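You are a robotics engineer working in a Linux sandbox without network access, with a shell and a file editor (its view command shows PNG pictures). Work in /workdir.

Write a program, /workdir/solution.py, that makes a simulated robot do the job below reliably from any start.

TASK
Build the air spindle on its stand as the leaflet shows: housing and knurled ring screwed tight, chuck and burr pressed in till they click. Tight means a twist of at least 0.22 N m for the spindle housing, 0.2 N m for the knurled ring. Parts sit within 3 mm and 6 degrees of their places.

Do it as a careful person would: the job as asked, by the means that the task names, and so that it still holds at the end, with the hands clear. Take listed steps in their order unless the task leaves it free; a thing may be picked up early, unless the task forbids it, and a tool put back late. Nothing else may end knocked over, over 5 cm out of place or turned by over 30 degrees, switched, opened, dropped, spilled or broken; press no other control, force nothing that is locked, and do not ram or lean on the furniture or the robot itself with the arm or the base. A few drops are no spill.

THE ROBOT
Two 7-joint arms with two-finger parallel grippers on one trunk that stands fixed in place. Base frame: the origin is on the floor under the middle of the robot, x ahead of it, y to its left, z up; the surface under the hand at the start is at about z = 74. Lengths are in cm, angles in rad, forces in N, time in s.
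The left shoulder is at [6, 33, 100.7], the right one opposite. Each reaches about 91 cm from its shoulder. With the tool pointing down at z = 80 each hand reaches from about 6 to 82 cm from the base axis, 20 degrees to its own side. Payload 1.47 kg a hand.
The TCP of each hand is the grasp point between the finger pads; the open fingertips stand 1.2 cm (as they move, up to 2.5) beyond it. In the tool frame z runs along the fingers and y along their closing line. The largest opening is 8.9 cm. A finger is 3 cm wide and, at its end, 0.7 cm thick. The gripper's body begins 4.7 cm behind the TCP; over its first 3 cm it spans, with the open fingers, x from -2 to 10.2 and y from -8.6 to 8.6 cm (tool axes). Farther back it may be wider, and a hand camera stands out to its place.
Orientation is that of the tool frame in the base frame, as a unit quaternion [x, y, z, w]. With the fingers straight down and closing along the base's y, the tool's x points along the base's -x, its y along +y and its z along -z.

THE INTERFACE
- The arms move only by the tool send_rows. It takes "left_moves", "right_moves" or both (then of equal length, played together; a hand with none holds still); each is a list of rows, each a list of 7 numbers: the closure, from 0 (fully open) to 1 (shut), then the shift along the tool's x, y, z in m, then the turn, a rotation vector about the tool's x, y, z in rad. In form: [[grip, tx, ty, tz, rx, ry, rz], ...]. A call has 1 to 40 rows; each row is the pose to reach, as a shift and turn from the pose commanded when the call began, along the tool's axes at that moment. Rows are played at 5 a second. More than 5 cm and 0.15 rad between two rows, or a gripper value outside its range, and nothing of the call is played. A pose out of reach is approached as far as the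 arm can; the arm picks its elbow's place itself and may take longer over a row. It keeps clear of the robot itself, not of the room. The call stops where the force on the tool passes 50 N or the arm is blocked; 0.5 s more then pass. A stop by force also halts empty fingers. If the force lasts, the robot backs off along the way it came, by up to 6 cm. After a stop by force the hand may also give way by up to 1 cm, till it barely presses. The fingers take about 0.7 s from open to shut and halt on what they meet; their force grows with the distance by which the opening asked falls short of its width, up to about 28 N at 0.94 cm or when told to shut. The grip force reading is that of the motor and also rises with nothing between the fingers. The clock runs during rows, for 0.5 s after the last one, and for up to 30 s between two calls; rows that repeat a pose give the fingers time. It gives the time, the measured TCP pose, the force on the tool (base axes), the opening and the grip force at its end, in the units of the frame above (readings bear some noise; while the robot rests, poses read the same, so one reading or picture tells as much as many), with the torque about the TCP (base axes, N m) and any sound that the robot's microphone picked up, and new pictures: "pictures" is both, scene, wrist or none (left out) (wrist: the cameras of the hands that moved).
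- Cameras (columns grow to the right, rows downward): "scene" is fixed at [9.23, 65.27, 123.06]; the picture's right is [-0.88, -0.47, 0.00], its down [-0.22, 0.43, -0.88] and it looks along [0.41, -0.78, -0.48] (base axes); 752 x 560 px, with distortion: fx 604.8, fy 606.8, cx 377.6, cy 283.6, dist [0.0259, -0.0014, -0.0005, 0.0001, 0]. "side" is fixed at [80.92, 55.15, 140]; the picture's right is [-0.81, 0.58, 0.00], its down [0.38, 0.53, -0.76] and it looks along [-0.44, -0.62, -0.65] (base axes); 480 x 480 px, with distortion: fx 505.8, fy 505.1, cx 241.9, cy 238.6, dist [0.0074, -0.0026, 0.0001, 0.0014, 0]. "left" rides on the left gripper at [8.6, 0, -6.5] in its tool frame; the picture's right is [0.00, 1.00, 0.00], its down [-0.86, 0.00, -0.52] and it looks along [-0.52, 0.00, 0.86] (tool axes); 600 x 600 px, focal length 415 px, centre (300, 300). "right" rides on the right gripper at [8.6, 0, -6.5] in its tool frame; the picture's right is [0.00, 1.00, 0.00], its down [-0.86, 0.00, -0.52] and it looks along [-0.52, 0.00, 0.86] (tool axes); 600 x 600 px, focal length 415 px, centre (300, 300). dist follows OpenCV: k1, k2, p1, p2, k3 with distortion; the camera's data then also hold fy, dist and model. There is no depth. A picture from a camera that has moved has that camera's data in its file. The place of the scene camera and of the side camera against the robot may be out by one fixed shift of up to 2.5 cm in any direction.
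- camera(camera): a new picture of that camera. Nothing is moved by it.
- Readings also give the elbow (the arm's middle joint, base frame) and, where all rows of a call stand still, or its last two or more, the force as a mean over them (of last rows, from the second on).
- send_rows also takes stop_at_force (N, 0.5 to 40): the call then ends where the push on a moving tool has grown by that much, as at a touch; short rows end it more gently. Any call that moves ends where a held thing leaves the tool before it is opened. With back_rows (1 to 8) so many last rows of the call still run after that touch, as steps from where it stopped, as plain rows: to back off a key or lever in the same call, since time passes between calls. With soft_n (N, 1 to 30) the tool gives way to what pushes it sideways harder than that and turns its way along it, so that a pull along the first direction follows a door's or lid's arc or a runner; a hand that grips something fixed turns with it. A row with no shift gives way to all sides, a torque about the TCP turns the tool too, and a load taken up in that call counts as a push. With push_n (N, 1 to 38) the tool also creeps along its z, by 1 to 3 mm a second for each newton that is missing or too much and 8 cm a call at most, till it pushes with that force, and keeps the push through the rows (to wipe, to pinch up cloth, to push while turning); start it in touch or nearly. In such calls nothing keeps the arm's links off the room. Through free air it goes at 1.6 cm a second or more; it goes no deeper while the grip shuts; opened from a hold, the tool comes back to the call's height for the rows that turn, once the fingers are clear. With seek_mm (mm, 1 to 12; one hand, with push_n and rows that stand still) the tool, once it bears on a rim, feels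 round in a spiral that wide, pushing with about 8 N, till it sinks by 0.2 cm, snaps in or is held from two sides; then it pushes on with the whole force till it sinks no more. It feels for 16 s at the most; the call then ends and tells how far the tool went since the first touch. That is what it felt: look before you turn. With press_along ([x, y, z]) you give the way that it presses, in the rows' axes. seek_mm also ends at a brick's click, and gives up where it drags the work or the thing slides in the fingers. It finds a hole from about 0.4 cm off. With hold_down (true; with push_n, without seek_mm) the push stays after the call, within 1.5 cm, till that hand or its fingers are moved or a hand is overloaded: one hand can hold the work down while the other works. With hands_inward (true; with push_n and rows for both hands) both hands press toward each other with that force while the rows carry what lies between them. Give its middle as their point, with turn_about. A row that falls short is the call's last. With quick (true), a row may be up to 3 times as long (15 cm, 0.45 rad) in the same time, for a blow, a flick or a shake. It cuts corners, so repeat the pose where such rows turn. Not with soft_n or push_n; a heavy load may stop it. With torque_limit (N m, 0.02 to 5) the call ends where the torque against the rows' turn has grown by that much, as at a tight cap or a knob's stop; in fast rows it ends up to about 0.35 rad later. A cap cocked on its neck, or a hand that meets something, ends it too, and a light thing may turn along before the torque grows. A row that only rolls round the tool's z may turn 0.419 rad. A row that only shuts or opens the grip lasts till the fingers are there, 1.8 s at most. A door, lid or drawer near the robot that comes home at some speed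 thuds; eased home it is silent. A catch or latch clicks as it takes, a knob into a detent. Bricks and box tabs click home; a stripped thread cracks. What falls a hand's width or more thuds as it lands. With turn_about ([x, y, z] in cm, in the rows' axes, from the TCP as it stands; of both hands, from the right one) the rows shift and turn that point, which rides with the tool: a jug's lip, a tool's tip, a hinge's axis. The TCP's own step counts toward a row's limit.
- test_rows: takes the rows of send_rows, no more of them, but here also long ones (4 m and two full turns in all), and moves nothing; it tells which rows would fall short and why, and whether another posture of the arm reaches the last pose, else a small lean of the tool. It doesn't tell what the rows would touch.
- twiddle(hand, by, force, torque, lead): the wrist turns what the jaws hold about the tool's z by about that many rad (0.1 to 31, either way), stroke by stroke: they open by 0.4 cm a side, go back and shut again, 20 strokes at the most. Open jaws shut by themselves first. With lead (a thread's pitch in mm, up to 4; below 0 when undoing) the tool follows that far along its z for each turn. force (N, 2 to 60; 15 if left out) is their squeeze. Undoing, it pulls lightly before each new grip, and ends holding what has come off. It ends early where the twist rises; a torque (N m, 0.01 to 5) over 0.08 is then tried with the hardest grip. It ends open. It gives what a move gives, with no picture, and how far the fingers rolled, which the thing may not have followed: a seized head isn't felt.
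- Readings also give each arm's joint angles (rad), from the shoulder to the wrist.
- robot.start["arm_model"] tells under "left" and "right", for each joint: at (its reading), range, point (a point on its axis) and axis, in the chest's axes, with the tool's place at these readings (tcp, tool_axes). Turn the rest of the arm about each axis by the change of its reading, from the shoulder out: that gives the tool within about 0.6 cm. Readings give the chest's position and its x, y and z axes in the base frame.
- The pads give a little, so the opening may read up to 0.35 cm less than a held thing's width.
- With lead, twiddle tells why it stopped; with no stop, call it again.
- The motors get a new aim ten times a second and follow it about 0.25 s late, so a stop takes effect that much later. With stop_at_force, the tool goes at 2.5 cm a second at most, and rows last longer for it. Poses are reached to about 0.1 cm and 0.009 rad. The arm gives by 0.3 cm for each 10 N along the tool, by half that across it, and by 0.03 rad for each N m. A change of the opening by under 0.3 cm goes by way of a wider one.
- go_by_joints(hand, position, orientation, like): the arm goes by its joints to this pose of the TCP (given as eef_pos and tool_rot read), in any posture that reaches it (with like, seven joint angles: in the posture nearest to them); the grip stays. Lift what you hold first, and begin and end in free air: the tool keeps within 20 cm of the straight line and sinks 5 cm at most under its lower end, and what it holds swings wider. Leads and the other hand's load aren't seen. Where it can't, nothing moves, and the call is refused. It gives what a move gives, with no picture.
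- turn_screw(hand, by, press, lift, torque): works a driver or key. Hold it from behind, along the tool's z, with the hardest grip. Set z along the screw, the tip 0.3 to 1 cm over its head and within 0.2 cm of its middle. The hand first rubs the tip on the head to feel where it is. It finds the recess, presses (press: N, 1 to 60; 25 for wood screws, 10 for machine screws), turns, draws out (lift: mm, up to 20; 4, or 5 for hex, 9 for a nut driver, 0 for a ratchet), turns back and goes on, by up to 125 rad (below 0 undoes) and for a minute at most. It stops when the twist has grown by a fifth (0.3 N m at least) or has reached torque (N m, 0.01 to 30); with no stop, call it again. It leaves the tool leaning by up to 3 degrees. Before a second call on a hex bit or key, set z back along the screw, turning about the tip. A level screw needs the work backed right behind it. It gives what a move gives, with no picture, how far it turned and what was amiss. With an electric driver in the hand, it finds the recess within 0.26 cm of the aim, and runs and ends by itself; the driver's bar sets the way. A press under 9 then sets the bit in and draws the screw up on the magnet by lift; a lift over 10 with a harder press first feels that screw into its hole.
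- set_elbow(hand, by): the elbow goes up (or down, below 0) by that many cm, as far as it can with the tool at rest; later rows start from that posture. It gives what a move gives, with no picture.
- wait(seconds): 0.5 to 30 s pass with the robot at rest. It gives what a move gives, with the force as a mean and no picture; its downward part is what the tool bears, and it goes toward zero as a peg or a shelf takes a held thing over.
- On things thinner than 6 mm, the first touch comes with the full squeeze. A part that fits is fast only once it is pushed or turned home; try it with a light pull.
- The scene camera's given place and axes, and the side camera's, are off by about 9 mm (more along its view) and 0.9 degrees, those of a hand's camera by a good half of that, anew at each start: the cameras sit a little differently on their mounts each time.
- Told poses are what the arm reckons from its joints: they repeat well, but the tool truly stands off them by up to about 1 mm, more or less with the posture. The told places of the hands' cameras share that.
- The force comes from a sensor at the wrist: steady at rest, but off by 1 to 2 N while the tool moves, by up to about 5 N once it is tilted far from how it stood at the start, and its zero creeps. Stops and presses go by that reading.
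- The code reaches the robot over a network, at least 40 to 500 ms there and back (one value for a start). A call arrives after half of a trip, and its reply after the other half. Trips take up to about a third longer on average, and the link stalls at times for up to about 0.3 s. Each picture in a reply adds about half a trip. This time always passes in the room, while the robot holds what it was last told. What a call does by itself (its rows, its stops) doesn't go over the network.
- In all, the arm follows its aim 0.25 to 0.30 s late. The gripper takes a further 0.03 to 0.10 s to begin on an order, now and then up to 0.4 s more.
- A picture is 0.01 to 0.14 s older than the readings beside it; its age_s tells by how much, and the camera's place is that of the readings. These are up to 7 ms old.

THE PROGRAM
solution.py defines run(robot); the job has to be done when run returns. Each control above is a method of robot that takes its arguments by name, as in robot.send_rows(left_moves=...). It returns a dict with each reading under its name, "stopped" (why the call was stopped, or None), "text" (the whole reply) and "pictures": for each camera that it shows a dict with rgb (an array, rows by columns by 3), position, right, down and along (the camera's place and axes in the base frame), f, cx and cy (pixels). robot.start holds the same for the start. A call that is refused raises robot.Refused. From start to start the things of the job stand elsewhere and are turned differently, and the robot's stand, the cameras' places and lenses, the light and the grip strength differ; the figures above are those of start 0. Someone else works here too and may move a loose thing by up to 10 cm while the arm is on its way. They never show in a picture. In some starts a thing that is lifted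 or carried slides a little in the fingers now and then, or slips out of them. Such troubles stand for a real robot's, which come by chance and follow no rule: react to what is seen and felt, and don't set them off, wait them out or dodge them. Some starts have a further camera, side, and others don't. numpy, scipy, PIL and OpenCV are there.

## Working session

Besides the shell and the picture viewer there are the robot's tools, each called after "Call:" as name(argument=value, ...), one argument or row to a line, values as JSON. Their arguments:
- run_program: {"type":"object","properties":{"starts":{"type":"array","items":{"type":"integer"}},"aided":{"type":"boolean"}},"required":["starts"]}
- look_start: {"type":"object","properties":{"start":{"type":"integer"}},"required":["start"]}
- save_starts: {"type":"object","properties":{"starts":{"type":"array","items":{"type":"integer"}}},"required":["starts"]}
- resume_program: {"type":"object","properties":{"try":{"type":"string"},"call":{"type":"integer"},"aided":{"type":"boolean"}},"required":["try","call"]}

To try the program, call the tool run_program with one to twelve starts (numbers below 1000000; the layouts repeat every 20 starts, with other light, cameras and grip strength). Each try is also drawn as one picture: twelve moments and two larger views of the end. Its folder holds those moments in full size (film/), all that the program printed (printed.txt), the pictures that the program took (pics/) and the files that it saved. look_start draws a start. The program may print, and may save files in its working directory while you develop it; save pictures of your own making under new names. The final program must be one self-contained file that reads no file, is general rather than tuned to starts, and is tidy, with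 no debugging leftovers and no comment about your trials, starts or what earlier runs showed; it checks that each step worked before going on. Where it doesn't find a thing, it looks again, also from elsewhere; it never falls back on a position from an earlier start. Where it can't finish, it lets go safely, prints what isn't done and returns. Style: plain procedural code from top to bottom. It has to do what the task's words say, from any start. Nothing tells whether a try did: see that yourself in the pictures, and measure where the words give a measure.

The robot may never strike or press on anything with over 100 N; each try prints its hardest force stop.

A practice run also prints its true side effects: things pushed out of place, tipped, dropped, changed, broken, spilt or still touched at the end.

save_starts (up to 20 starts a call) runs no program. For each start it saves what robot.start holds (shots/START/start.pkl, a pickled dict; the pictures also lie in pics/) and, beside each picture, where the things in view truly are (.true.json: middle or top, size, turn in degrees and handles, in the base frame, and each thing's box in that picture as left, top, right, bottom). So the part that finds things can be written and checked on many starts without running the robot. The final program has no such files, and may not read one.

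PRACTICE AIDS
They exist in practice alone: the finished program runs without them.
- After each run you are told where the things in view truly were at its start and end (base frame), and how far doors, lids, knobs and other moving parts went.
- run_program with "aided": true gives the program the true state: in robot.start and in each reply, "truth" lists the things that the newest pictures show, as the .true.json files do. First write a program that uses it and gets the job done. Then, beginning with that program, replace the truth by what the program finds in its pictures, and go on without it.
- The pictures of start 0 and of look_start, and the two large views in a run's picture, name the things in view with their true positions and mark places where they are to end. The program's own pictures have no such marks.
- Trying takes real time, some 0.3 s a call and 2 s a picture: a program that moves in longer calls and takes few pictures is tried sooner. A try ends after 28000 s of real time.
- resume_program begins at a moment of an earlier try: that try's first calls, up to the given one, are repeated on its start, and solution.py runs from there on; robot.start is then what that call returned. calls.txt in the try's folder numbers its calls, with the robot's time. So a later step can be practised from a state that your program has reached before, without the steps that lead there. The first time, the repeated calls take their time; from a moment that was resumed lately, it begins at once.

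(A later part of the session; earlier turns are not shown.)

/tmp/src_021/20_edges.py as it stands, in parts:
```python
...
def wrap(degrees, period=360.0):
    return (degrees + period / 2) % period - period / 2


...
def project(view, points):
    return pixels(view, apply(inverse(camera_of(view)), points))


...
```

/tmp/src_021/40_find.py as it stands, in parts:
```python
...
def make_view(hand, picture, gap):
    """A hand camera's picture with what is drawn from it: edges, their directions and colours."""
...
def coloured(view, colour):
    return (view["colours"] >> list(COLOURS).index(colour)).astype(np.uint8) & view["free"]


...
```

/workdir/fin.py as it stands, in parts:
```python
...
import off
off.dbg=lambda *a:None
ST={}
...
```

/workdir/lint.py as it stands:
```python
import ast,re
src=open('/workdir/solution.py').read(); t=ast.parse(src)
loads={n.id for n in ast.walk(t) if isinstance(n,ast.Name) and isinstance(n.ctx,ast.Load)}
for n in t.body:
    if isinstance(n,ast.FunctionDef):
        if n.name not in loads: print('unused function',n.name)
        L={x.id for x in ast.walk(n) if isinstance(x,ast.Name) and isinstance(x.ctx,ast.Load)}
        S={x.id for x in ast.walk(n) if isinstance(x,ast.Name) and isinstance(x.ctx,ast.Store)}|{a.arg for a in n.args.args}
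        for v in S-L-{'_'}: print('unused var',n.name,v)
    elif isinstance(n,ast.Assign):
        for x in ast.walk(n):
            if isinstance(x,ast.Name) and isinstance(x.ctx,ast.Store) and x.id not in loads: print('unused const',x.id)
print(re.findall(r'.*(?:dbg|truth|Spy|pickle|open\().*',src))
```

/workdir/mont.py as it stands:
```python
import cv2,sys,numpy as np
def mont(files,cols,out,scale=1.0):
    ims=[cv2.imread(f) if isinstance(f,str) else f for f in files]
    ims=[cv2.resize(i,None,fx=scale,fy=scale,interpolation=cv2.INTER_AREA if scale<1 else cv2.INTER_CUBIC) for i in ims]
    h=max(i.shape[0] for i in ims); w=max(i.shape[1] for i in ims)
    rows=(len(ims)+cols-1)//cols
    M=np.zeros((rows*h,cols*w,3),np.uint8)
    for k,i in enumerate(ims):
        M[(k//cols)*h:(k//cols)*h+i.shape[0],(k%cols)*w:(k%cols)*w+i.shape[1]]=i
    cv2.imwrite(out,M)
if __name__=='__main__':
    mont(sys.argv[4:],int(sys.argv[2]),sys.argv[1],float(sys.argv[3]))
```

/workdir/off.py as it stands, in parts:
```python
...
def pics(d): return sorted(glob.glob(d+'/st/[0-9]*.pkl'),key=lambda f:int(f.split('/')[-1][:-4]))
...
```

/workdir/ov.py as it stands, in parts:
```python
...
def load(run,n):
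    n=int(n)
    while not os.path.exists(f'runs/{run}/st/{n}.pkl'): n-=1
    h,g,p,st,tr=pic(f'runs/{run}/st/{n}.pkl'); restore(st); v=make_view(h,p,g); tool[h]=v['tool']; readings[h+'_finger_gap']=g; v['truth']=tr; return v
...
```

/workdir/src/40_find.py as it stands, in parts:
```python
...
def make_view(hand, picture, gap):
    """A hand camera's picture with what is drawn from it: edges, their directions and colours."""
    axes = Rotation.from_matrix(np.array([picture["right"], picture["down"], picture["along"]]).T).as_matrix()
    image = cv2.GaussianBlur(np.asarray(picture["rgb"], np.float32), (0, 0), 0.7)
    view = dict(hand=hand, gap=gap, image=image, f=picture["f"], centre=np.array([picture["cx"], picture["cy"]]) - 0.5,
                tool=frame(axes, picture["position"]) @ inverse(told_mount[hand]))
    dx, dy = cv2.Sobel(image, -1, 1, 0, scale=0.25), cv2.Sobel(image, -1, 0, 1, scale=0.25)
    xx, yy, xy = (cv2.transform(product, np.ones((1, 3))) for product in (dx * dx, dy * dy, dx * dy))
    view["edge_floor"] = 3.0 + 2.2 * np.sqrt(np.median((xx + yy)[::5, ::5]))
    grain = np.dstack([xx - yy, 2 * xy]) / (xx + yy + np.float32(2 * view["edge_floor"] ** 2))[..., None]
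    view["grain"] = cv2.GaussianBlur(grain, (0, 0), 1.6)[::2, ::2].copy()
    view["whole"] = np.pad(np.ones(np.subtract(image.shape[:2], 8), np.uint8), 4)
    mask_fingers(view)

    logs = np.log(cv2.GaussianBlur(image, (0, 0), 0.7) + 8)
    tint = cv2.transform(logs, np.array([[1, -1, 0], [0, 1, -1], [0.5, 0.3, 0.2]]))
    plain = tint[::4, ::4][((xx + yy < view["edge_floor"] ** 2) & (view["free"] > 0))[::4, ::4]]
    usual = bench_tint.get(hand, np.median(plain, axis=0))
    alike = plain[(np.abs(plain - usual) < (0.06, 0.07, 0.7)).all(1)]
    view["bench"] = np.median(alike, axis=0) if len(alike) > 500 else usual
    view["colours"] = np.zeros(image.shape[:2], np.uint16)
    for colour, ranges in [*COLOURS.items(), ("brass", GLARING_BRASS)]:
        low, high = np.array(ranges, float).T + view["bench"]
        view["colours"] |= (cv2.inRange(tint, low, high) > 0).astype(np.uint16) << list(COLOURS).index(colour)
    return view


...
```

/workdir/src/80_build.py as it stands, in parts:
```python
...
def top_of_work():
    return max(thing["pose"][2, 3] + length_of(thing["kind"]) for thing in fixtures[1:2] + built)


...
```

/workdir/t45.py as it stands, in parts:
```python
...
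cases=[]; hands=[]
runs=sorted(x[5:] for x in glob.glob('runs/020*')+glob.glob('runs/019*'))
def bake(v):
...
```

Call:
run_program(
  starts=[210,211,212,213,214,217,218,219,320,322,335,341],
)

```text
start 210: the program ran to its end; ended at 980 s after 315 calls; force stops 0; side effects: none; picture: runs/022_start210/film.png
truly, at the start (base frame, cm): float piston middle [32.3, 38.7, 75.0], turned 11.0 degrees; fibre vane middle [33.5, -10.6, 76.7], turned 0.0 degrees; float piston middle [47.7, 9.2, 76.2], turned -161.0 degrees; fibre vane middle [33.5, -14.2, 76.7], turned 0.0 degrees; float piston middle [47.9, 21.8, 75.0], turned -21.0 degrees; fibre vane middle [33.5, -17.8, 76.7], turned 0.0 degrees; float piston middle [47.5, 13.5, 75.0], turned -23.0 degrees; fibre vane middle [33.5, -21.4, 76.7], turned 0.0 degrees; bronze end plate middle [26.3, 26.0, 75.4], turned -19.0 degrees; red end plate middle [57.8, 14.8, 74.5], turned 111.0 degrees; ball bearing middle [49.9, -12.8, 74.4], turned -99.0 degrees; ball bearing middle [29.3, -2.2, 74.4], turned -96.0 degrees; slotted rotor middle [36.1, -34.8, 77.7], turned -128.0 degrees; motor liner middle [52.6, -4.3, 76.3], turned -159.0 degrees; spindle nose middle [50.5, -19.2, 77.3], turned -88.0 degrees; rubber bellows middle [63.7, -13.9, 75.2], turned -86.0 degrees
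truly, at the end (base frame, cm): float piston middle [46.8, 5.3, 79.0], turned -12.0 degrees; fibre vane middle [46.9, 3.9, 83.1], turned 176.0 degrees; float piston middle [46.8, 2.7, 79.0], turned -146.0 degrees; fibre vane middle [45.6, 5.1, 83.1], turned -93.0 degrees; float piston middle [44.2, 5.3, 79.0], turned -35.0 degrees; fibre vane middle [45.4, 2.6, 83.1], turned 88.0 degrees; float piston middle [44.2, 2.7, 79.0], turned -35.0 degrees; fibre vane middle [44.3, 4.1, 83.1], turned -3.0 degrees; bronze end plate middle [45.5, 4.0, 79.7], turned -35.0 degrees; red end plate middle [45.5, 4.0, 85.6], turned 97.0 degrees; ball bearing middle [45.5, 4.0, 86.1], turned -102.0 degrees; ball bearing middle [45.5, 4.0, 80.7], turned -105.0 degrees; slotted rotor middle [45.5, 4.0, 84.0], turned -93.0 degrees; motor liner middle [45.5, 4.0, 83.1], turned -158.0 degrees; spindle nose middle [45.5, 4.0, 90.4], turned -84.0 degrees; rubber bellows middle [45.5, 4.0, 89.0], turned -70.0 degrees
The spindle is built.

start 211: the program ran to its end; ended at 784 s after 298 calls; force stops 0; side effects: none; picture: runs/022_start211/film.png
truly, at the start (base frame, cm): float piston middle [68.0, 4.0, 75.0], turned -71.0 degrees; fibre vane middle [43.5, -20.6, 76.7], turned 0.0 degrees; float piston middle [64.6, -3.4, 75.0], turned -148.0 degrees; fibre vane middle [43.5, -24.2, 76.7], turned 0.0 degrees; float piston middle [49.2, 7.6, 75.0], turned 122.0 degrees; fibre vane middle [43.5, -27.8, 76.7], turned 0.0 degrees; float piston middle [70.8, -5.4, 75.0], turned 171.0 degrees; fibre vane middle [43.5, -31.4, 76.7], turned 0.0 degrees; bronze end plate middle [39.3, 27.9, 75.4], turned -149.0 degrees; red end plate middle [51.5, -21.8, 74.5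], turned 138.0 degrees; ball bearing middle [39.2, -19.2, 74.4], turned 132.0 degrees; ball bearing middle [44.7, 1.3, 74.4], turned -36.0 degrees; slotted rotor middle [61.9, -30.5, 77.7], turned 141.0 degrees; motor liner middle [61.6, 13.5, 76.3], turned 6.0 degrees; spindle nose middle [44.3, -8.8, 77.3], turned -43.0 degrees; rubber bellows middle [58.6, -43.9, 75.2], turned 24.0 degrees
truly, at the end (base frame, cm): float piston middle [54.2, -7.3, 79.0], turned -85.0 degrees; fibre vane middle [56.8, -6.3, 83.1], turned 164.0 degrees; float piston middle [56.8, -7.3, 79.0], turned -166.0 degrees; fibre vane middle [55.2, -7.1, 83.1], turned 75.0 degrees; float piston middle [56.8, -4.7, 79.0], turned 136.0 degrees; fibre vane middle [55.9, -4.8, 83.1], turned -108.0 degrees; float piston middle [54.2, -4.7, 79.0], turned 171.0 degrees; fibre vane middle [54.4, -5.6, 83.1], turned -16.0 degrees; bronze end plate middle [55.5, -6.0, 79.7], turned -180.0 degrees; red end plate middle [55.5, -6.0, 85.6], turned 139.0 degrees; ball bearing middle [55.5, -6.0, 86.1], turned 135.0 degrees; ball bearing middle [55.6, -6.0, 80.7], turned -47.0 degrees; slotted rotor middle [55.6, -5.9, 84.0], turned 164.0 degrees; motor liner middle [55.5, -6.0, 83.1], turned -9.0 degrees; spindle nose middle [55.5, -6.0, 90.4], turned -52.0 degrees; rubber bellows middle [55.5, -6.0, 89.0], turned 61.0 degrees
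The spindle is built.

start 212: the program ran to its end; ended at 810 s after 299 calls; force stops 0; side effects: none; picture: runs/022_start212/film.png
truly, at the start (base frame, cm): float piston middle [39.7, 25.2, 75.0], turned -29.0 degrees; fibre vane middle [33.5, -20.6, 76.7], turned 0.0 degrees; float piston middle [25.1, 10.7, 75.0], turned 32.0 degrees; fibre vane middle [33.5, -24.2, 76.7], turned 0.0 degrees; float piston middle [53.8, 29.7, 75.0], turned 179.0 degrees; fibre vane middle [33.5, -27.8, 76.7], turned 0.0 degrees; float piston middle [26.4, 17.8, 75.0], turned -95.0 degrees; fibre vane middle [33.5, -31.4, 76.7], turned 0.0 degrees; bronze end plate middle [58.9, 4.1, 75.4], turned 102.0 degrees; red end plate middle [42.7, 7.2, 74.5], turned 164.0 degrees; ball bearing middle [26.2, -4.3, 74.4], turned -159.0 degrees; ball bearing middle [47.1, -19.5, 74.4], turned -142.0 degrees; slotted rotor middle [49.8, 2.9, 77.7], turned -178.0 degrees; motor liner middle [34.0, -0.3, 76.3], turned 108.0 degrees; spindle nose middle [34.6, -39.8, 77.3], turned -143.0 degrees; rubber bellows middle [27.5, -14.5, 75.2], turned 153.0 degrees
truly, at the end (base frame, cm): float piston middle [44.2, -4.7, 79.0], turned -59.0 degrees; fibre vane middle [46.6, -6.3, 83.1], turned 163.0 degrees; float piston middle [44.3, -7.3, 79.0], turned 34.0 degrees; fibre vane middle [45.2, -7.1, 83.1], turned 73.0 degrees; float piston middle [46.8, -7.3, 79.0], turned 126.0 degrees; fibre vane middle [45.9, -4.7, 83.1], turned -108.0 degrees; float piston middle [46.8, -4.7, 79.0], turned -79.0 degrees; fibre vane middle [44.2, -5.6, 83.1], turned -17.0 degrees; bronze end plate middle [45.5, -6.0, 79.7], turned 72.0 degrees; red end plate middle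 [45.5, -5.9, 85.6], turned 149.0 degrees; ball bearing middle [45.5, -6.0, 80.7], turned 164.0 degrees; ball bearing middle [45.5, -6.0, 86.1], turned -129.0 degrees; slotted rotor middle [45.5, -6.0, 84.0], turned 163.0 degrees; motor liner middle [45.5, -5.9, 83.1], turned 93.0 degrees; spindle nose middle [45.5, -6.0, 90.4], turned -99.0 degrees; rubber bellows middle [45.5, -6.0, 89.0], turned 162.0 degrees
The spindle is built.

start 213: the program ran to its end; ended at 916 s after 312 calls; force stops 0; side effects: none; picture: runs/022_start213/film.png
truly, at the start (base frame, cm): float piston middle [27.8, 22.5, 75.0], turned 128.0 degrees; fibre vane middle [33.5, -15.6, 76.7], turned 0.0 degrees; float piston middle [31.7, 2.2, 75.0], turned 147.0 degrees; fibre vane middle [33.5, -19.2, 76.7], turned 0.0 degrees; float piston middle [61.1, 14.1, 75.0], turned -86.0 degrees; fibre vane middle [33.5, -22.8, 76.7], turned 0.0 degrees; float piston middle [34.9, 8.7, 75.0], turned 1.0 degrees; fibre vane middle [33.5, -26.4, 76.7], turned 0.0 degrees; bronze end plate middle [54.9, 9.2, 75.4], turned -5.0 degrees; red end plate middle [35.9, -6.4, 74.5], turned 85.0 degrees; ball bearing middle [33.5, 34.8, 74.4], turned -54.0 degrees; ball bearing middle [39.3, 10.1, 74.4], turned 147.0 degrees; slotted rotor middle [60.5, -8.8, 77.7], turned 92.0 degrees; motor liner middle [57.1, 0.0, 76.3], turned -14.0 degrees; spindle nose middle [44.0, -13.3, 77.3], turned -23.0 degrees; rubber bellows middle [55.8, -33.9, 75.2], turned -25.0 degrees
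truly, at the end (base frame, cm): float piston middle [46.7, 0.3, 79.0], turned 146.0 degrees; fibre vane middle [46.9, -1.2, 83.1], turned 172.0 degrees; float piston middle [46.8, -2.3, 79.0], turned 102.0 degrees; fibre vane middle [45.7, 0.2, 83.1], turned -99.0 degrees; float piston middle [44.2, 0.3, 79.0], turned -101.0 degrees; fibre vane middle [45.4, -2.3, 83.1], turned 83.0 degrees; float piston middle [44.2, -2.3, 79.0], turned 14.0 degrees; fibre vane middle [44.3, -0.8, 83.1], turned -10.0 degrees; bronze end plate middle [45.5, -1.0, 79.7], turned -20.0 degrees; red end plate middle [45.5, -1.0, 85.6], turned 85.0 degrees; ball bearing middle [45.5, -1.0, 80.7], turned -104.0 degrees; ball bearing middle [45.6, -1.0, 86.1], turned 145.0 degrees; slotted rotor middle [45.6, -1.0, 84.0], turned 82.0 degrees; motor liner middle [45.5, -1.0, 83.1], turned -14.0 degrees; spindle nose middle [45.5, -1.0, 90.4], turned -29.0 degrees; rubber bellows middle [45.5, -1.0, 89.0], turned 13.0 degrees
Setback at the ring: stopped in row 9 (right hand): the held thing left the tool; the commanded pose is now the measured one
The spindle is built.

start 214: the program ran to its end; ended at 904 s after 309 calls; force stops 0; side effects: none; picture: runs/022_start214/film.png
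truly, at the start (base frame, cm): float piston middle [60.7, 15.3, 75.0], turned -74.0 degrees; fibre vane middle [33.5, -20.6, 76.7], turned 0.0 degrees; float piston middle [33.6, -3.2, 75.0], turned 47.0 degrees; fibre vane middle [33.5, -24.2, 76.7], turned 0.0 degrees; float piston middle [65.2, 20.3, 75.0], turned -33.0 degrees; fibre vane middle [33.5, -27.8, 76.7], turned 0.0 degrees; float piston middle [48.6, 21.2, 75.0], turned -177.0 degrees; fibre vane middle [33.5, -31.4, 76.7], turned 0.0 degrees; bronze end plate middle [39.9, -21.2, 75.4], turned -3.0 degrees; red end plate middle [60.6, -7.5, 74.5], turned -150.0 degrees; ball bearing middle [34.4, -10.8, 74.4], turned 150.0 degrees; ball bearing middle [37.9, 27.4, 74.4], turned -66.0 degrees; slotted rotor middle [54.2, 2.6, 77.7], turned 75.0 degrees; motor liner middle [42.6, 8.4, 76.3], turned 117.0 degrees; spindle nose middle [37.9, -29.6, 77.3], turned 90.0 degrees; rubber bellows middle [47.2, -25.8, 75.2], turned -163.0 degrees
truly, at the end (base frame, cm): float piston middle [44.2, -7.3, 79.0], turned -101.0 degrees; fibre vane middle [46.7, -6.1, 83.1], turned 169.0 degrees; float piston middle [46.8, -7.3, 79.0], turned 4.0 degrees; fibre vane middle [45.3, -7.1, 83.1], turned 77.0 degrees; float piston middle [44.2, -4.7, 79.0], turned -62.0 degrees; fibre vane middle [45.8, -4.7, 83.1], turned -101.0 degrees; float piston middle [46.8, -4.7, 79.0], turned -170.0 degrees; fibre vane middle [44.4, -5.7, 83.1], turned -12.0 degrees; bronze end plate middle [45.5, -6.0, 79.7], turned 26.0 degrees; red end plate middle [45.5, -6.0, 85.6], turned -134.0 degrees; ball bearing middle [45.5, -5.9, 86.1], turned 151.0 degrees; ball bearing middle [45.5, -6.0, 80.7], turned -101.0 degrees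; slotted rotor middle [45.5, -5.9, 84.0], turned 80.0 degrees; motor liner middle [45.5, -6.0, 83.1], turned 117.0 degrees; spindle nose middle [45.5, -6.0, 90.4], turned 106.0 degrees; rubber bellows middle [45.5, -5.9, 89.0], turned -135.0 degrees
The spindle is built.

start 217: the program ran to its end; ended at 791 s after 299 calls; force stops 0; side effects: none; picture: runs/022_start217/film.png
truly, at the start (base frame, cm): float piston middle [48.6, 35.5, 75.0], turned 142.0 degrees; fibre vane middle [33.5, -15.6, 76.7], turned 0.0 degrees; float piston middle [33.8, 4.3, 75.0], turned -126.0 degrees; fibre vane middle [33.5, -19.2, 76.7], turned 0.0 degrees; float piston middle [32.9, -1.1, 75.0], turned 6.0 degrees; fibre vane middle [33.5, -22.8, 76.7], turned 0.0 degrees; float piston middle [26.7, -0.6, 75.0], turned 38.0 degrees; fibre vane middle [33.5, -26.4, 76.7], turned 0.0 degrees; bronze end plate middle [40.0, 6.6, 75.4], turned 49.0 degrees; red end plate middle [57.8, 3.9, 74.5], turned -3.0 degrees; ball bearing middle [51.7, 31.3, 74.4], turned -88.0 degrees; ball bearing middle [27.1, 17.6, 74.4], turned 154.0 degrees; slotted rotor middle [44.6, -9.0, 77.7], turned -44.0 degrees; motor liner middle [37.9, 39.1, 76.3], turned -56.0 degrees; spindle nose middle [58.1, -30.6, 77.3], turned -145.0 degrees; rubber bellows middle [26.3, -19.8, 75.2], turned 92.0 degrees
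truly, at the end (base frame, cm): fibre vane middle [45.4, -2.3, 83.1], turned -95.0 degrees; float piston middle [46.7, 0.3, 79.0], turned -101.0 degrees; fibre vane middle [46.7, -1.1, 83.1], turned -5.0 degrees; float piston middle [44.2, -2.3, 79.0], turned -11.0 degrees; fibre vane middle [45.7, 0.1, 83.1], turned -95.0 degrees; float piston middle [46.8, -2.2, 79.0], turned -7.0 degrees; fibre vane middle [44.2, -0.9, 83.1], turned -7.0 degrees; bronze end plate middle [45.5, -1.0, 79.7], turned 49.0 degrees; red end plate middle [45.5, -1.0, 85.6], turned -19.0 degrees; ball bearing middle [45.5, -1.0, 86.1], turned -135.0 degrees; ball bearing middle [45.5, -1.0, 80.7], turned 156.0 degrees; slotted rotor middle [45.6, -1.0, 84.0], turned -5.0 degrees; motor liner middle [45.5, -1.0, 83.1], turned -100.0 degrees; spindle nose middle [45.5, -1.0, 90.4], turned -120.0 degrees; rubber bellows middle [45.5, -1.0, 89.0], turned 97.0 degrees; spindle housing middle [45.5, -1.0, 82.9], turned 136.0 degrees
The spindle is built.

start 218: the program ran to its end; ended at 803 s after 301 calls; force stops 0; side effects: none; picture: runs/022_start218/film.png
truly, at the start (base frame, cm): float piston middle [31.4, 11.3, 75.0], turned 2.0 degrees; fibre vane middle [38.5, -20.6, 76.7], turned 0.0 degrees; float piston middle [45.1, -21.9, 75.0], turned 141.0 degrees; fibre vane middle [38.5, -24.2, 76.7], turned 0.0 degrees; float piston middle [52.2, -21.2, 75.6], turned -175.0 degrees; fibre vane middle [38.5, -27.8, 76.7], turned 0.0 degrees; float piston middle [56.9, 29.9, 75.0], turned -138.0 degrees; fibre vane middle [38.5, -31.4, 76.7], turned 0.0 degrees; bronze end plate middle [46.7, 10.0, 75.4], turned 93.0 degrees; red end plate middle [51.7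, -20.8, 74.5], turned -81.0 degrees; ball bearing middle [57.9, 34.3, 74.4], turned -132.0 degrees; ball bearing middle [60.3, -1.2, 74.4], turned 64.0 degrees; slotted rotor middle [29.3, -11.9, 77.7], turned -173.0 degrees; motor liner middle [39.4, 0.3, 76.3], turned 153.0 degrees; spindle nose middle [37.1, -7.6, 77.3], turned 66.0 degrees; rubber bellows middle [58.7, -34.6, 75.2], turned 96.0 degrees
truly, at the end (base frame, cm): float piston middle [51.8, -4.7, 79.0], turned 12.0 degrees; fibre vane middle [51.7, -6.3, 83.1], turned 162.0 degrees; float piston middle [51.8, -7.3, 79.0], turned 126.0 degrees; fibre vane middle [50.2, -7.3, 83.1], turned 74.0 degrees; float piston middle [49.2, -7.3, 79.0], turned -161.0 degrees; fibre vane middle [50.8, -4.9, 83.1], turned -105.0 degrees; float piston middle [49.2, -4.7, 79.0], turned -150.0 degrees; fibre vane middle [49.3, -5.7, 83.1], turned -17.0 degrees; bronze end plate middle [50.5, -6.0, 79.7], turned 77.0 degrees; red end plate middle [50.5, -6.0, 85.6], turned -52.0 degrees; ball bearing middle [50.5, -6.0, 80.7], turned -170.0 degrees; ball bearing middle [50.5, -6.0, 86.1], turned 76.0 degrees; slotted rotor middle [50.5, -6.0, 84.0], turned 165.0 degrees; motor liner middle [50.5, -5.9, 83.1], turned 153.0 degrees; spindle nose middle [50.5, -6.0, 90.4], turned 69.0 degrees; rubber bellows middle [50.5, -6.0, 89.0], turned 125.0 degrees
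The spindle is built.

start 219: the program ran to its end; ended at 873 s after 335 calls; force stops 0; side effects: none; picture: runs/022_start219/film.png
truly, at the start (base frame, cm): float piston middle [44.4, 22.6, 75.0], turned -148.0 degrees; fibre vane middle [33.5, -20.6, 76.7], turned 0.0 degrees; float piston middle [55.8, -3.6, 75.0], turned 71.0 degrees; fibre vane middle [33.5, -24.2, 76.7], turned 0.0 degrees; float piston middle [60.0, 8.8, 74.4], turned -48.0 degrees; fibre vane middle [33.5, -27.8, 76.7], turned 0.0 degrees; float piston middle [64.9, 20.8, 75.0], turned 5.0 degrees; fibre vane middle [33.5, -31.4, 76.7], turned 0.0 degrees; bronze end plate middle [32.9, -8.9, 75.4], turned 161.0 degrees; red end plate middle [36.3, -43.7, 74.5], turned 109.0 degrees; ball bearing middle [43.7, 28.4, 74.4], turned 149.0 degrees; ball bearing middle [58.3, 6.3, 74.4], turned -136.0 degrees; slotted rotor middle [48.8, -27.1, 77.7], turned -118.0 degrees; motor liner middle [51.6, 19.4, 76.3], turned 32.0 degrees; spindle nose middle [43.4, -19.1, 77.3], turned -18.0 degrees; rubber bellows middle [58.0, -13.7, 75.2], turned -55.0 degrees
truly, at the end (base frame, cm): float piston middle [44.2, -7.2, 79.0], turned 146.0 degrees; fibre vane middle [46.8, -6.2, 83.1], turned 170.0 degrees; float piston middle [46.7, -7.3, 79.0], turned 38.0 degrees; fibre vane middle [45.3, -7.2, 83.1], turned 78.0 degrees; float piston middle [46.8, -4.7, 79.0], turned 123.0 degrees; fibre vane middle [45.9, -4.6, 83.1], turned -101.0 degrees; float piston middle [44.3, -4.7, 79.0], turned -56.0 degrees; fibre vane middle [44.4, -5.7, 83.1], turned -10.0 degrees; bronze end plate middle [45.5, -6.0, 79.7], turned 162.0 degrees; red end plate middle [45.5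, -6.0, 85.6], turned 156.0 degrees; ball bearing middle [45.6, -6.0, 80.7], turned 120.0 degrees; ball bearing middle [45.6, -6.0, 86.1], turned -152.0 degrees; slotted rotor middle [45.6, -5.9, 84.0], turned -101.0 degrees; motor liner middle [45.5, -6.0, 83.1], turned 2.0 degrees; spindle nose middle [45.5, -6.0, 90.4], turned -9.0 degrees; rubber bellows middle [45.5, -6.0, 89.0], turned -46.0 degrees
The spindle is built.

start 320: the program ran to its end; ended at 906 s after 325 calls; force stops 0; side effects: none; picture: runs/022_start320/film.png
truly, at the start (base frame, cm): float piston middle [45.2, 3.5, 75.0], turned -29.0 degrees; fibre vane middle [33.5, -20.6, 76.7], turned 0.0 degrees; float piston middle [48.7, 7.4, 75.0], turned -120.0 degrees; fibre vane middle [33.5, -24.2, 76.7], turned 0.0 degrees; float piston middle [58.9, 22.2, 75.0], turned 135.0 degrees; fibre vane middle [33.5, -27.8, 76.7], turned 0.0 degrees; float piston middle [71.7, 14.4, 75.0], turned 164.0 degrees; fibre vane middle [33.5, -31.4, 76.7], turned 0.0 degrees; bronze end plate middle [46.1, -21.2, 75.4], turned -127.0 degrees; red end plate middle [27.3, 5.9, 74.5], turned 21.0 degrees; ball bearing middle [35.1, 2.1, 74.4], turned -96.0 degrees; ball bearing middle [57.5, -6.4, 74.4], turned 163.0 degrees; slotted rotor middle [33.2, -7.7, 75.7], turned -21.0 degrees; motor liner middle [28.3, 28.0, 76.3], turned -96.0 degrees; spindle nose middle [47.8, -34.7, 77.3], turned 33.0 degrees; rubber bellows middle [38.8, -41.3, 75.2], turned 72.0 degrees
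truly, at the end (base frame, cm): float piston middle [46.8, -4.7, 79.0], turned -14.0 degrees; fibre vane middle [46.6, -6.2, 83.1], turned 170.0 degrees; float piston middle [44.2, -7.3, 79.0], turned -130.0 degrees; fibre vane middle [44.3, -5.7, 83.1], turned -12.0 degrees; float piston middle [44.2, -4.7, 79.0], turned 120.0 degrees; fibre vane middle [45.3, -7.2, 83.1], turned 79.0 degrees; float piston middle [46.8, -7.3, 79.0], turned 104.0 degrees; fibre vane middle [45.7, -4.8, 83.1], turned -102.0 degrees; bronze end plate middle [45.5, -6.0, 79.7], turned -113.0 degrees; red end plate middle [45.5, -6.0, 85.6], turned 22.0 degrees; ball bearing middle [45.5, -5.9, 80.7], turned -108.0 degrees; ball bearing middle [45.5, -5.9, 86.1], turned 178.0 degrees; slotted rotor middle [45.5, -5.9, 84.0], turned 79.0 degrees; motor liner middle [45.5, -5.9, 83.1], turned -142.0 degrees; spindle nose middle [45.4, -6.0, 90.4], turned 63.0 degrees; rubber bellows middle [45.5, -6.0, 89.0], turned 116.0 degrees
The spindle is built.

start 322: the program ran to its end; ended at 946 s after 361 calls; force stops 0; side effects: none; picture: runs/022_start322/film.png
truly, at the start (base frame, cm): float piston middle [56.9, 42.1, 75.0], turned 152.0 degrees; fibre vane middle [43.5, -10.6, 76.7], turned 0.0 degrees; float piston middle [58.7, 0.4, 76.2], turned -91.0 degrees; fibre vane middle [43.5, -14.2, 76.7], turned 0.0 degrees; float piston middle [45.6, 13.2, 75.0], turned -176.0 degrees; fibre vane middle [43.5, -17.8, 76.7], turned 0.0 degrees; float piston middle [50.0, 21.7, 75.0], turned -18.0 degrees; fibre vane middle [43.5, -21.4, 76.7], turned 0.0 degrees; bronze end plate middle [47.4, 1.3, 75.4], turned 68.0 degrees; red end plate middle [67.9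, -0.7, 74.5], turned -30.0 degrees; ball bearing middle [69.6, 40.3, 74.4], turned 57.0 degrees; ball bearing middle [50.0, 32.1, 74.4], turned 78.0 degrees; slotted rotor middle [54.6, 15.0, 75.7], turned -180.0 degrees; motor liner middle [59.8, 17.0, 76.3], turned -132.0 degrees; spindle nose middle [40.4, 6.2, 77.3], turned 9.0 degrees; rubber bellows middle [50.7, -15.8, 75.2], turned 128.0 degrees
truly, at the end (base frame, cm): float piston middle [54.3, 2.7, 79.0], turned 106.0 degrees; fibre vane middle [55.8, 5.2, 83.1], turned -101.0 degrees; fibre vane middle [55.4, 2.8, 83.1], turned -96.0 degrees; float piston middle [54.3, 5.3, 79.0], turned -170.0 degrees; fibre vane middle [56.9, 3.8, 83.1], turned -9.0 degrees; float piston middle [56.8, 5.3, 79.0], turned -16.0 degrees; fibre vane middle [54.4, 4.1, 83.1], turned -11.0 degrees; bronze end plate middle [55.5, 4.0, 79.7], turned 68.0 degrees; red end plate middle [55.5, 4.0, 85.6], turned -30.0 degrees; ball bearing middle [55.6, 4.0, 86.1], turned 40.0 degrees; ball bearing middle [55.6, 4.0, 80.7], turned 43.0 degrees; slotted rotor middle [55.6, 4.0, 84.0], turned -99.0 degrees; motor liner middle [55.5, 4.0, 83.1], turned -129.0 degrees; spindle nose middle [55.5, 4.0, 90.4], turned 7.0 degrees; rubber bellows middle [55.5, 4.0, 89.0], turned 141.0 degrees; spindle housing middle [55.5, 4.0, 82.9], turned 179.0 degrees
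Setback at the liner: stopped in row 8 (left hand): the held thing left the tool; the commanded pose is now the measured one
Setback at the bearing: stopped in row 15 (left hand): the held thing left the tool; the commanded pose is now the measured one
Setback at the bearing: stopped in row 11 (left hand): the held thing left the tool; the commanded pose is now the measured one
The spindle is built.

start 335: the program ran to its end; ended at 937 s after 366 calls; force stops 0; side effects: none; picture: runs/022_start335/film.png
truly, at the start (base frame, cm): float piston middle [57.6, 24.2, 75.0], turned -131.0 degrees; fibre vane middle [53.5, -20.6, 76.7], turned 0.0 degrees; float piston middle [60.0, -16.1, 75.0], turned 56.0 degrees; fibre vane middle [53.5, -24.2, 76.7], turned 0.0 degrees; float piston middle [76.1, 7.9, 75.0], turned -27.0 degrees; fibre vane middle [53.5, -27.8, 76.7], turned 0.0 degrees; float piston middle [79.8, 5.9, 75.0], turned 18.0 degrees; fibre vane middle [53.5, -31.4, 76.7], turned 0.0 degrees; bronze end plate middle [77.0, -5.1, 75.4], turned -168.0 degrees; red end plate middle [51.9, -41.2, 74.5], turned -165.0 degrees; ball bearing middle [61.1, 5.1, 74.4], turned -46.0 degrees; ball bearing middle [74.0, 13.3, 74.4], turned -92.0 degrees; slotted rotor middle [62.3, -22.0, 77.7], turned 131.0 degrees; motor liner middle [51.6, 1.9, 76.3], turned 150.0 degrees; spindle nose middle [81.3, -30.3, 77.3], turned 33.0 degrees; rubber bellows middle [72.7, -33.7, 75.2], turned 151.0 degrees
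truly, at the end (base frame, cm): float piston middle [66.8, -4.7, 79.0], turned -116.0 degrees; fibre vane middle [66.7, -6.4, 83.1], turned 157.0 degrees; float piston middle [66.8, -7.3, 79.0], turned 40.0 degrees; fibre vane middle [66.0, -4.8, 83.1], turned -113.0 degrees; float piston middle [64.2, -7.3, 79.0], turned -55.0 degrees; fibre vane middle [65.1, -7.0, 83.1], turned 70.0 degrees; float piston middle [64.2, -4.7, 79.0], turned -10.0 degrees; fibre vane middle [64.2, -5.4, 83.1], turned -21.0 degrees; bronze end plate middle [65.5, -5.9, 79.7], turned -167.0 degrees; red end plate middle [65.5, -5.9, 85.6], turned -135.0 degrees; ball bearing middle [65.6, -5.9, 80.7], turned -44.0 degrees; ball bearing middle [65.6, -5.9, 86.1], turned -122.0 degrees; slotted rotor middle [65.6, -5.9, 84.0], turned 158.0 degrees; motor liner middle [65.5, -5.9, 83.1], turned 150.0 degrees; spindle nose middle [65.5, -6.0, 90.4], turned 64.0 degrees; rubber bellows middle [65.5, -5.9, 89.0], turned -178.0 degrees
The spindle is built.

start 341: the program ran to its end; ended at 1041 s after 389 calls; force stops 0; side effects: none; picture: runs/022_start341/film.png
truly, at the start (base frame, cm): float piston middle [48.1, 5.4, 76.2], turned -22.0 degrees; fibre vane middle [38.5, -5.6, 76.7], turned 0.0 degrees; float piston middle [57.2, 5.4, 75.0], turned 58.0 degrees; fibre vane middle [38.5, -9.2, 76.7], turned 0.0 degrees; float piston middle [33.6, 14.8, 76.1], turned -38.0 degrees; fibre vane middle [38.5, -12.8, 76.7], turned 0.0 degrees; float piston middle [31.5, 31.9, 75.0], turned 168.0 degrees; fibre vane middle [38.5, -16.4, 76.7], turned 0.0 degrees; bronze end plate middle [60.6, 36.6, 75.4], turned 39.0 degrees; red end plate middle [35.1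, 13.9, 74.5], turned 81.0 degrees; ball bearing middle [61.3, 27.5, 74.4], turned -54.0 degrees; ball bearing middle [45.3, 25.1, 74.4], turned 66.0 degrees; slotted rotor middle [53.3, -28.1, 77.7], turned -112.0 degrees; motor liner middle [63.0, 8.4, 76.3], turned -46.0 degrees; spindle nose middle [57.9, -21.0, 77.3], turned -138.0 degrees; rubber bellows middle [46.2, -18.3, 75.2], turned -31.0 degrees
truly, at the end (base frame, cm): fibre vane middle [52.0, 9.0, 83.1], turned 180.0 degrees; float piston middle [49.2, 10.3, 79.0], turned 59.0 degrees; fibre vane middle [50.5, 10.3, 83.1], turned -91.0 degrees; float piston middle [51.8, 10.3, 79.0], turned -7.0 degrees; fibre vane middle [50.6, 7.8, 83.1], turned 92.0 degrees; float piston middle [49.3, 7.7, 79.0], turned 147.0 degrees; fibre vane middle [49.3, 9.0, 83.1], turned -1.0 degrees; bronze end plate middle [50.5, 9.0, 79.7], turned 12.0 degrees; red end plate middle [50.5, 9.0, 85.6], turned 80.0 degrees; ball bearing middle [50.5, 9.0, 86.1], turned -72.0 degrees; ball bearing middle [50.5, 9.0, 80.7], turned 45.0 degrees; slotted rotor middle [50.5, 9.0, 84.0], turned -90.0 degrees; motor liner middle [50.5, 9.0, 83.1], turned -45.0 degrees; spindle nose middle [50.5, 9.0, 90.4], turned -101.0 degrees; rubber bellows middle [50.5, 9.0, 89.0], turned -7.0 degrees; spindle housing middle [50.5, 9.0, 82.9], turned 158.0 degrees
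Setback at the vane: stopped in row 8 (right hand): the held thing left the tool; the commanded pose is now the measured one
Setback at the chuck: stopped in row 10 (right hand): the held thing left the tool; the commanded pose is now the measured one
The spindle is built.
```

```bash
cd /workdir; rm -f v/a.png; python3 fin.py 022; cat > t48.py <<'EOF'
from off import *
R=[]
for d in sorted(glob.glob('runs/020*')+glob.glob('runs/019*')):
    rows=[]
    for f in pics(d):
        h,g,p,s,tr=pickle.load(open(f,'rb'))
        if len(s['built'])>=12 and tr:
            T=tr if isinstance(tr,list) else tr.get('things',tr)
            if not R and not rows: print(T[1])
            ro=[t for t in T if t['name']=='slotted rotor']; va=[t for t in T if t['name']=='fibre vane']
            if ro and len(va)==4: rows.append((len(s['built']),[norm(np.subtract(v['middle'],ro[0]['middle'])[:2]) for v in va]))
    if rows: print(d[5:],rows[0][0],np.array(rows[0][1]),rows[-1][0],np.array(rows[-1][1])); R+=rows[-1][1]
print(np.percentile(R,(0,5,25,50,75,95,100)))
EOF
python3 t48.py
```

```text
022_start210 0 ['ring dz -0.04 (0.75)', 'chuck dz -0.07 (0.74)', 'burr dz +0.04 (0.60)']
022_start211 0 ['ring dz +0.02 (0.76)', 'chuck dz -0.07 (0.65)', 'burr dz -0.03 (0.79)']
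022_start212 0 ['ring dz -0.03 (0.72)', 'chuck dz -0.05 (0.53)', 'burr dz -0.01 (0.71)']
022_start213 1 ['ring dz -0.05 (0.72)', 'chuck dz -0.16 (0.59)', 'burr dz -0.03 (0.68)']
022_start214 0 ['ring dz +0.01 (0.74)', 'chuck dz -0.09 (0.69)', 'burr dz +0.12 (0.82)']
022_start217 0 ['ring dz +0.17 (0.80)', 'chuck dz -0.01 (0.69)', 'burr dz +0.10 (0.81)']
022_start218 0 ['ring dz -0.16 (0.69)', 'chuck dz +0.07 (0.72)', 'burr dz -0.00 (0.71)']
022_start219 0 ['ring dz -0.06 (0.72)', 'chuck dz -0.18 (0.69)', 'burr dz +0.03 (0.65)']
022_start320 0 ['ring dz +0.07 (0.74)', 'chuck dz +0.06 (0.74)', 'burr dz +0.06 (0.69)']
022_start322 3 ['ring dz -0.04 (0.77)', 'chuck dz -0.15 (0.83)', 'burr dz -0.10 (0.73)']
022_start335 0 ['ring dz -0.02 (0.67)', 'chuck dz -0.06 (0.74)', 'burr dz +0.05 (0.67)']
022_start341 2 ['ring dz -0.02 (0.70)', 'chuck dz -0.00 (0.77)', 'burr dz +0.07 (0.67)']
{'name': 'fibre vane', 'centre': [45.7, -4.7, 83.1], 'size': [1.0, 0.3, 3.8], 'yaw': -99.0, 'tilt': 0, 'foot_top_z': [81.2, 85.0]}Traceback (most recent call last):
  File "/workdir/t48.py", line 11, in <module>
    if ro and len(va)==4: rows.append((len(s['built']),[norm(np.subtract(v['middle'],ro[0]['middle'])[:2]) for v in va]))
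                                                                         ~^^^^^^^^^^
KeyError: 'middle'
```

View /workdir/v/a.png

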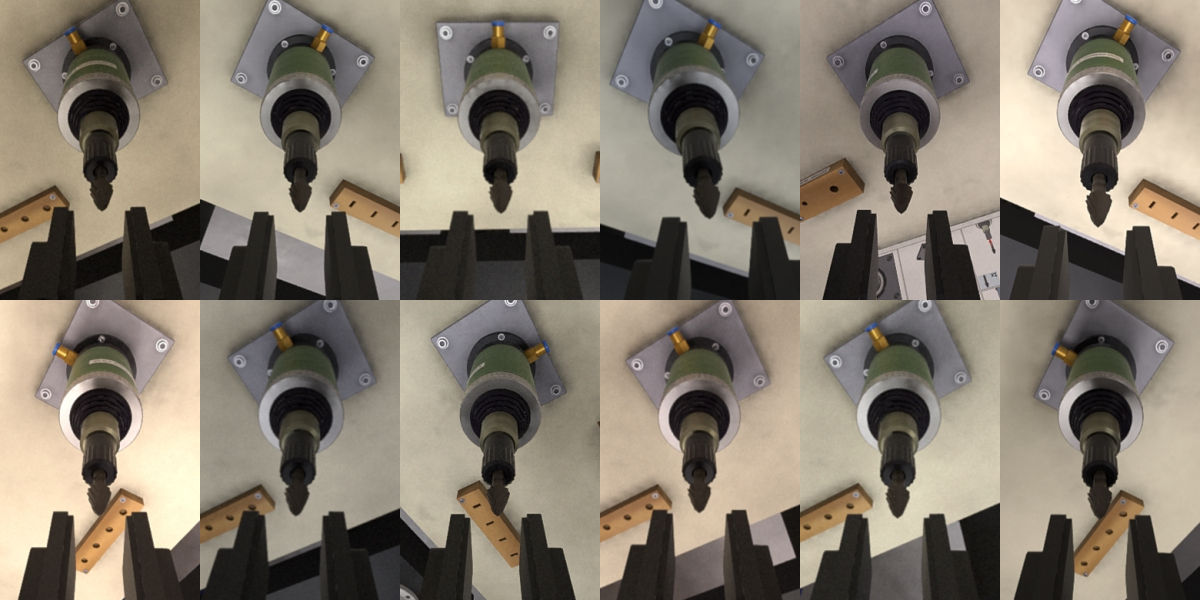

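```bash
cd /workdir && cat > t48.py <<'EOF'
from off import *
R=[];A=[];TL={}
for d in sorted(glob.glob('runs/020*')):
    rows=[]
    for f in pics(d):
        h,g,p,s,tr=pickle.load(open(f,'rb'))
        if len(s['built'])>=12 and tr:
            T=tr
            ro=[t for t in T if t['name']=='slotted rotor']; va=[t for t in T if t['name']=='fibre vane']
            if ro and len(va)==4: rows.append((len(s['built']),[norm(np.subtract(v['centre'],ro[0]['centre'])[:2]) for v in va],[wrap(v['yaw']-ro[0]['yaw'],90) for v in va]))
            if len(s['built'])>=19:
                for t in T:
                    if norm(np.subtract(t['centre'][:2],s['fixtures'][0]['pose'][:2,3]))<2 and 'burr' not in t['name']: TL.setdefault(t['name'],[]).append(t.get('tilt',0))
    if rows: R+=rows[-1][1]; A+=rows[-1][2]
print('radius',np.percentile(R,(0,5,25,50,75,95,100)),'yaw',np.percentile(A,(0,5,50,95,100))); print({k:sorted(set(v)) for k,v in TL.items()})
EOF
python3 t48.py
cat > t49.py <<'EOF'
from off import *
import off
off.dbg=lambda *a:None
exec(open('fin.py').read().split('ims=[]')[0].split('off.dbg=lambda *a:None')[1])
ims=[]
for d in ['runs/021_start204','runs/021_start208','runs/022_start217','runs/022_start322','runs/022_start341']:
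    xy=ST[int(d.split('start')[1])%20]; best=(0,None)
    for f in sorted(glob.glob(d+'/pics/*t.png'))[:60]:
        p=json.load(open(f[:-4]+'.json'))
        if norm(np.subtract(p['position'][:2],xy))>12 or p['position'][2]>95: continue
        h=f[:-4].split('_')[-1]; p['rgb']=cv2.imread(f)[...,::-1]; v=make_view(h,p,1.7)
        if int(f.split('/')[-1][:3])==0: continue
        c=project(v,np.array([*xy,79.5])); br=coloured(v,'brass'); m=cv2.getRectSubPix(br*255,(200,200),tuple(map(float,c))).mean()/255
        if m>.2: break
        best=(m,cv2.getRectSubPix(cv2.imread(f),(240,240),tuple(map(float,c))))
    ims.append(best[1])
cv2.imwrite('v/a.png',np.hstack(ims))
EOF
rm -f v/a.png; python3 t49.py
```

```text
radius [1.12 1.12 1.2  1.22 1.32 1.41 1.51] yaw [-2.   -1.65  0.    2.    3.  ]
{'float piston': [0], 'fibre vane': [0], 'bronze end plate': [0], 'red end plate': [0], 'ball bearing': [0, 180], 'slotted rotor': [0], 'motor liner': [0], 'spindle nose': [0], 'rubber bellows': [0]}
```

View /workdir/v/a.png

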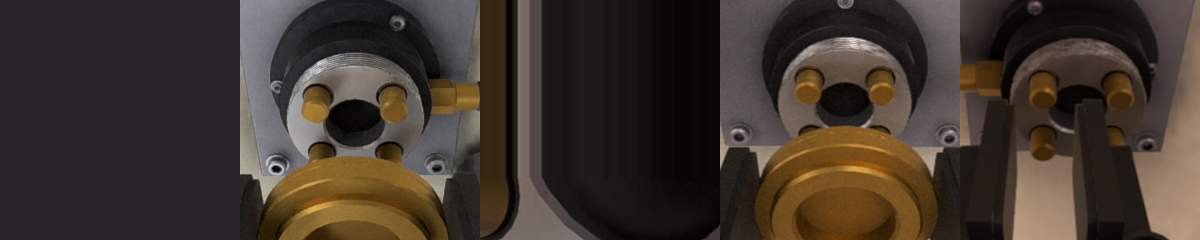

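```bash
cd /workdir && sed -i "s/^for d in \[.*/for d in ['runs\/021_start204','runs\/022_start217']:/; s/        if m>.2: break/        if norm(c-(300,330))>110: continue\n        if m>.2: break/; s/\[:60\]/[:32]/" t49.py && rm -f v/a.png; python3 t49.py
```

```text
(no output)
```

View /workdir/v/a.png

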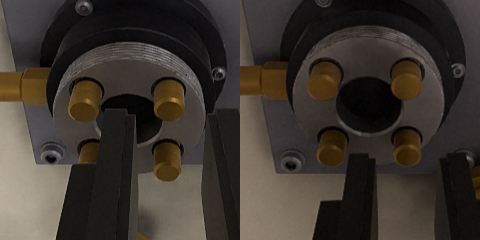

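```bash
cd /workdir && cmp solution.py runs/022_start341/solution.py && cmp solution.py runs/021_start200/solution.py && echo same; python3 lint.py; grep -n -i -E "#.*(trial|start [0-9]|earlier run|debug|todo)" solution.py; grep -n "^import\|^from\|print(" solution.py; cat runs/02[12]_*/printed.txt | sed -E 's/stopped in row [0-9]+ \((left|right) hand\): //; s/Setback at the [a-z ]+:/Setback:/' | sort | uniq -c; grep -l Setback runs/02[12]_*/printed.txt | wc -l
```

```text
same
unused function run
[]
6:import functools
7:import itertools
8:import re
10:import cv2
11:import numpy as np
12:from numpy.linalg import norm
13:from scipy.spatial.transform import Rotation
2008:            print(f"The {hand} hand could not be cleared away: {trouble}")
2019:            print(f"Setback at the {STEPS[done][0]}: {trouble}")
2029:        print("Not built in: " + ", ".join(step[0] for step in STEPS[len(built):]))
2031:        print("The spindle is built.")
     16 Setback: the held thing left the tool; the commanded pose is now the measured one
     24 The spindle is built.
8
```

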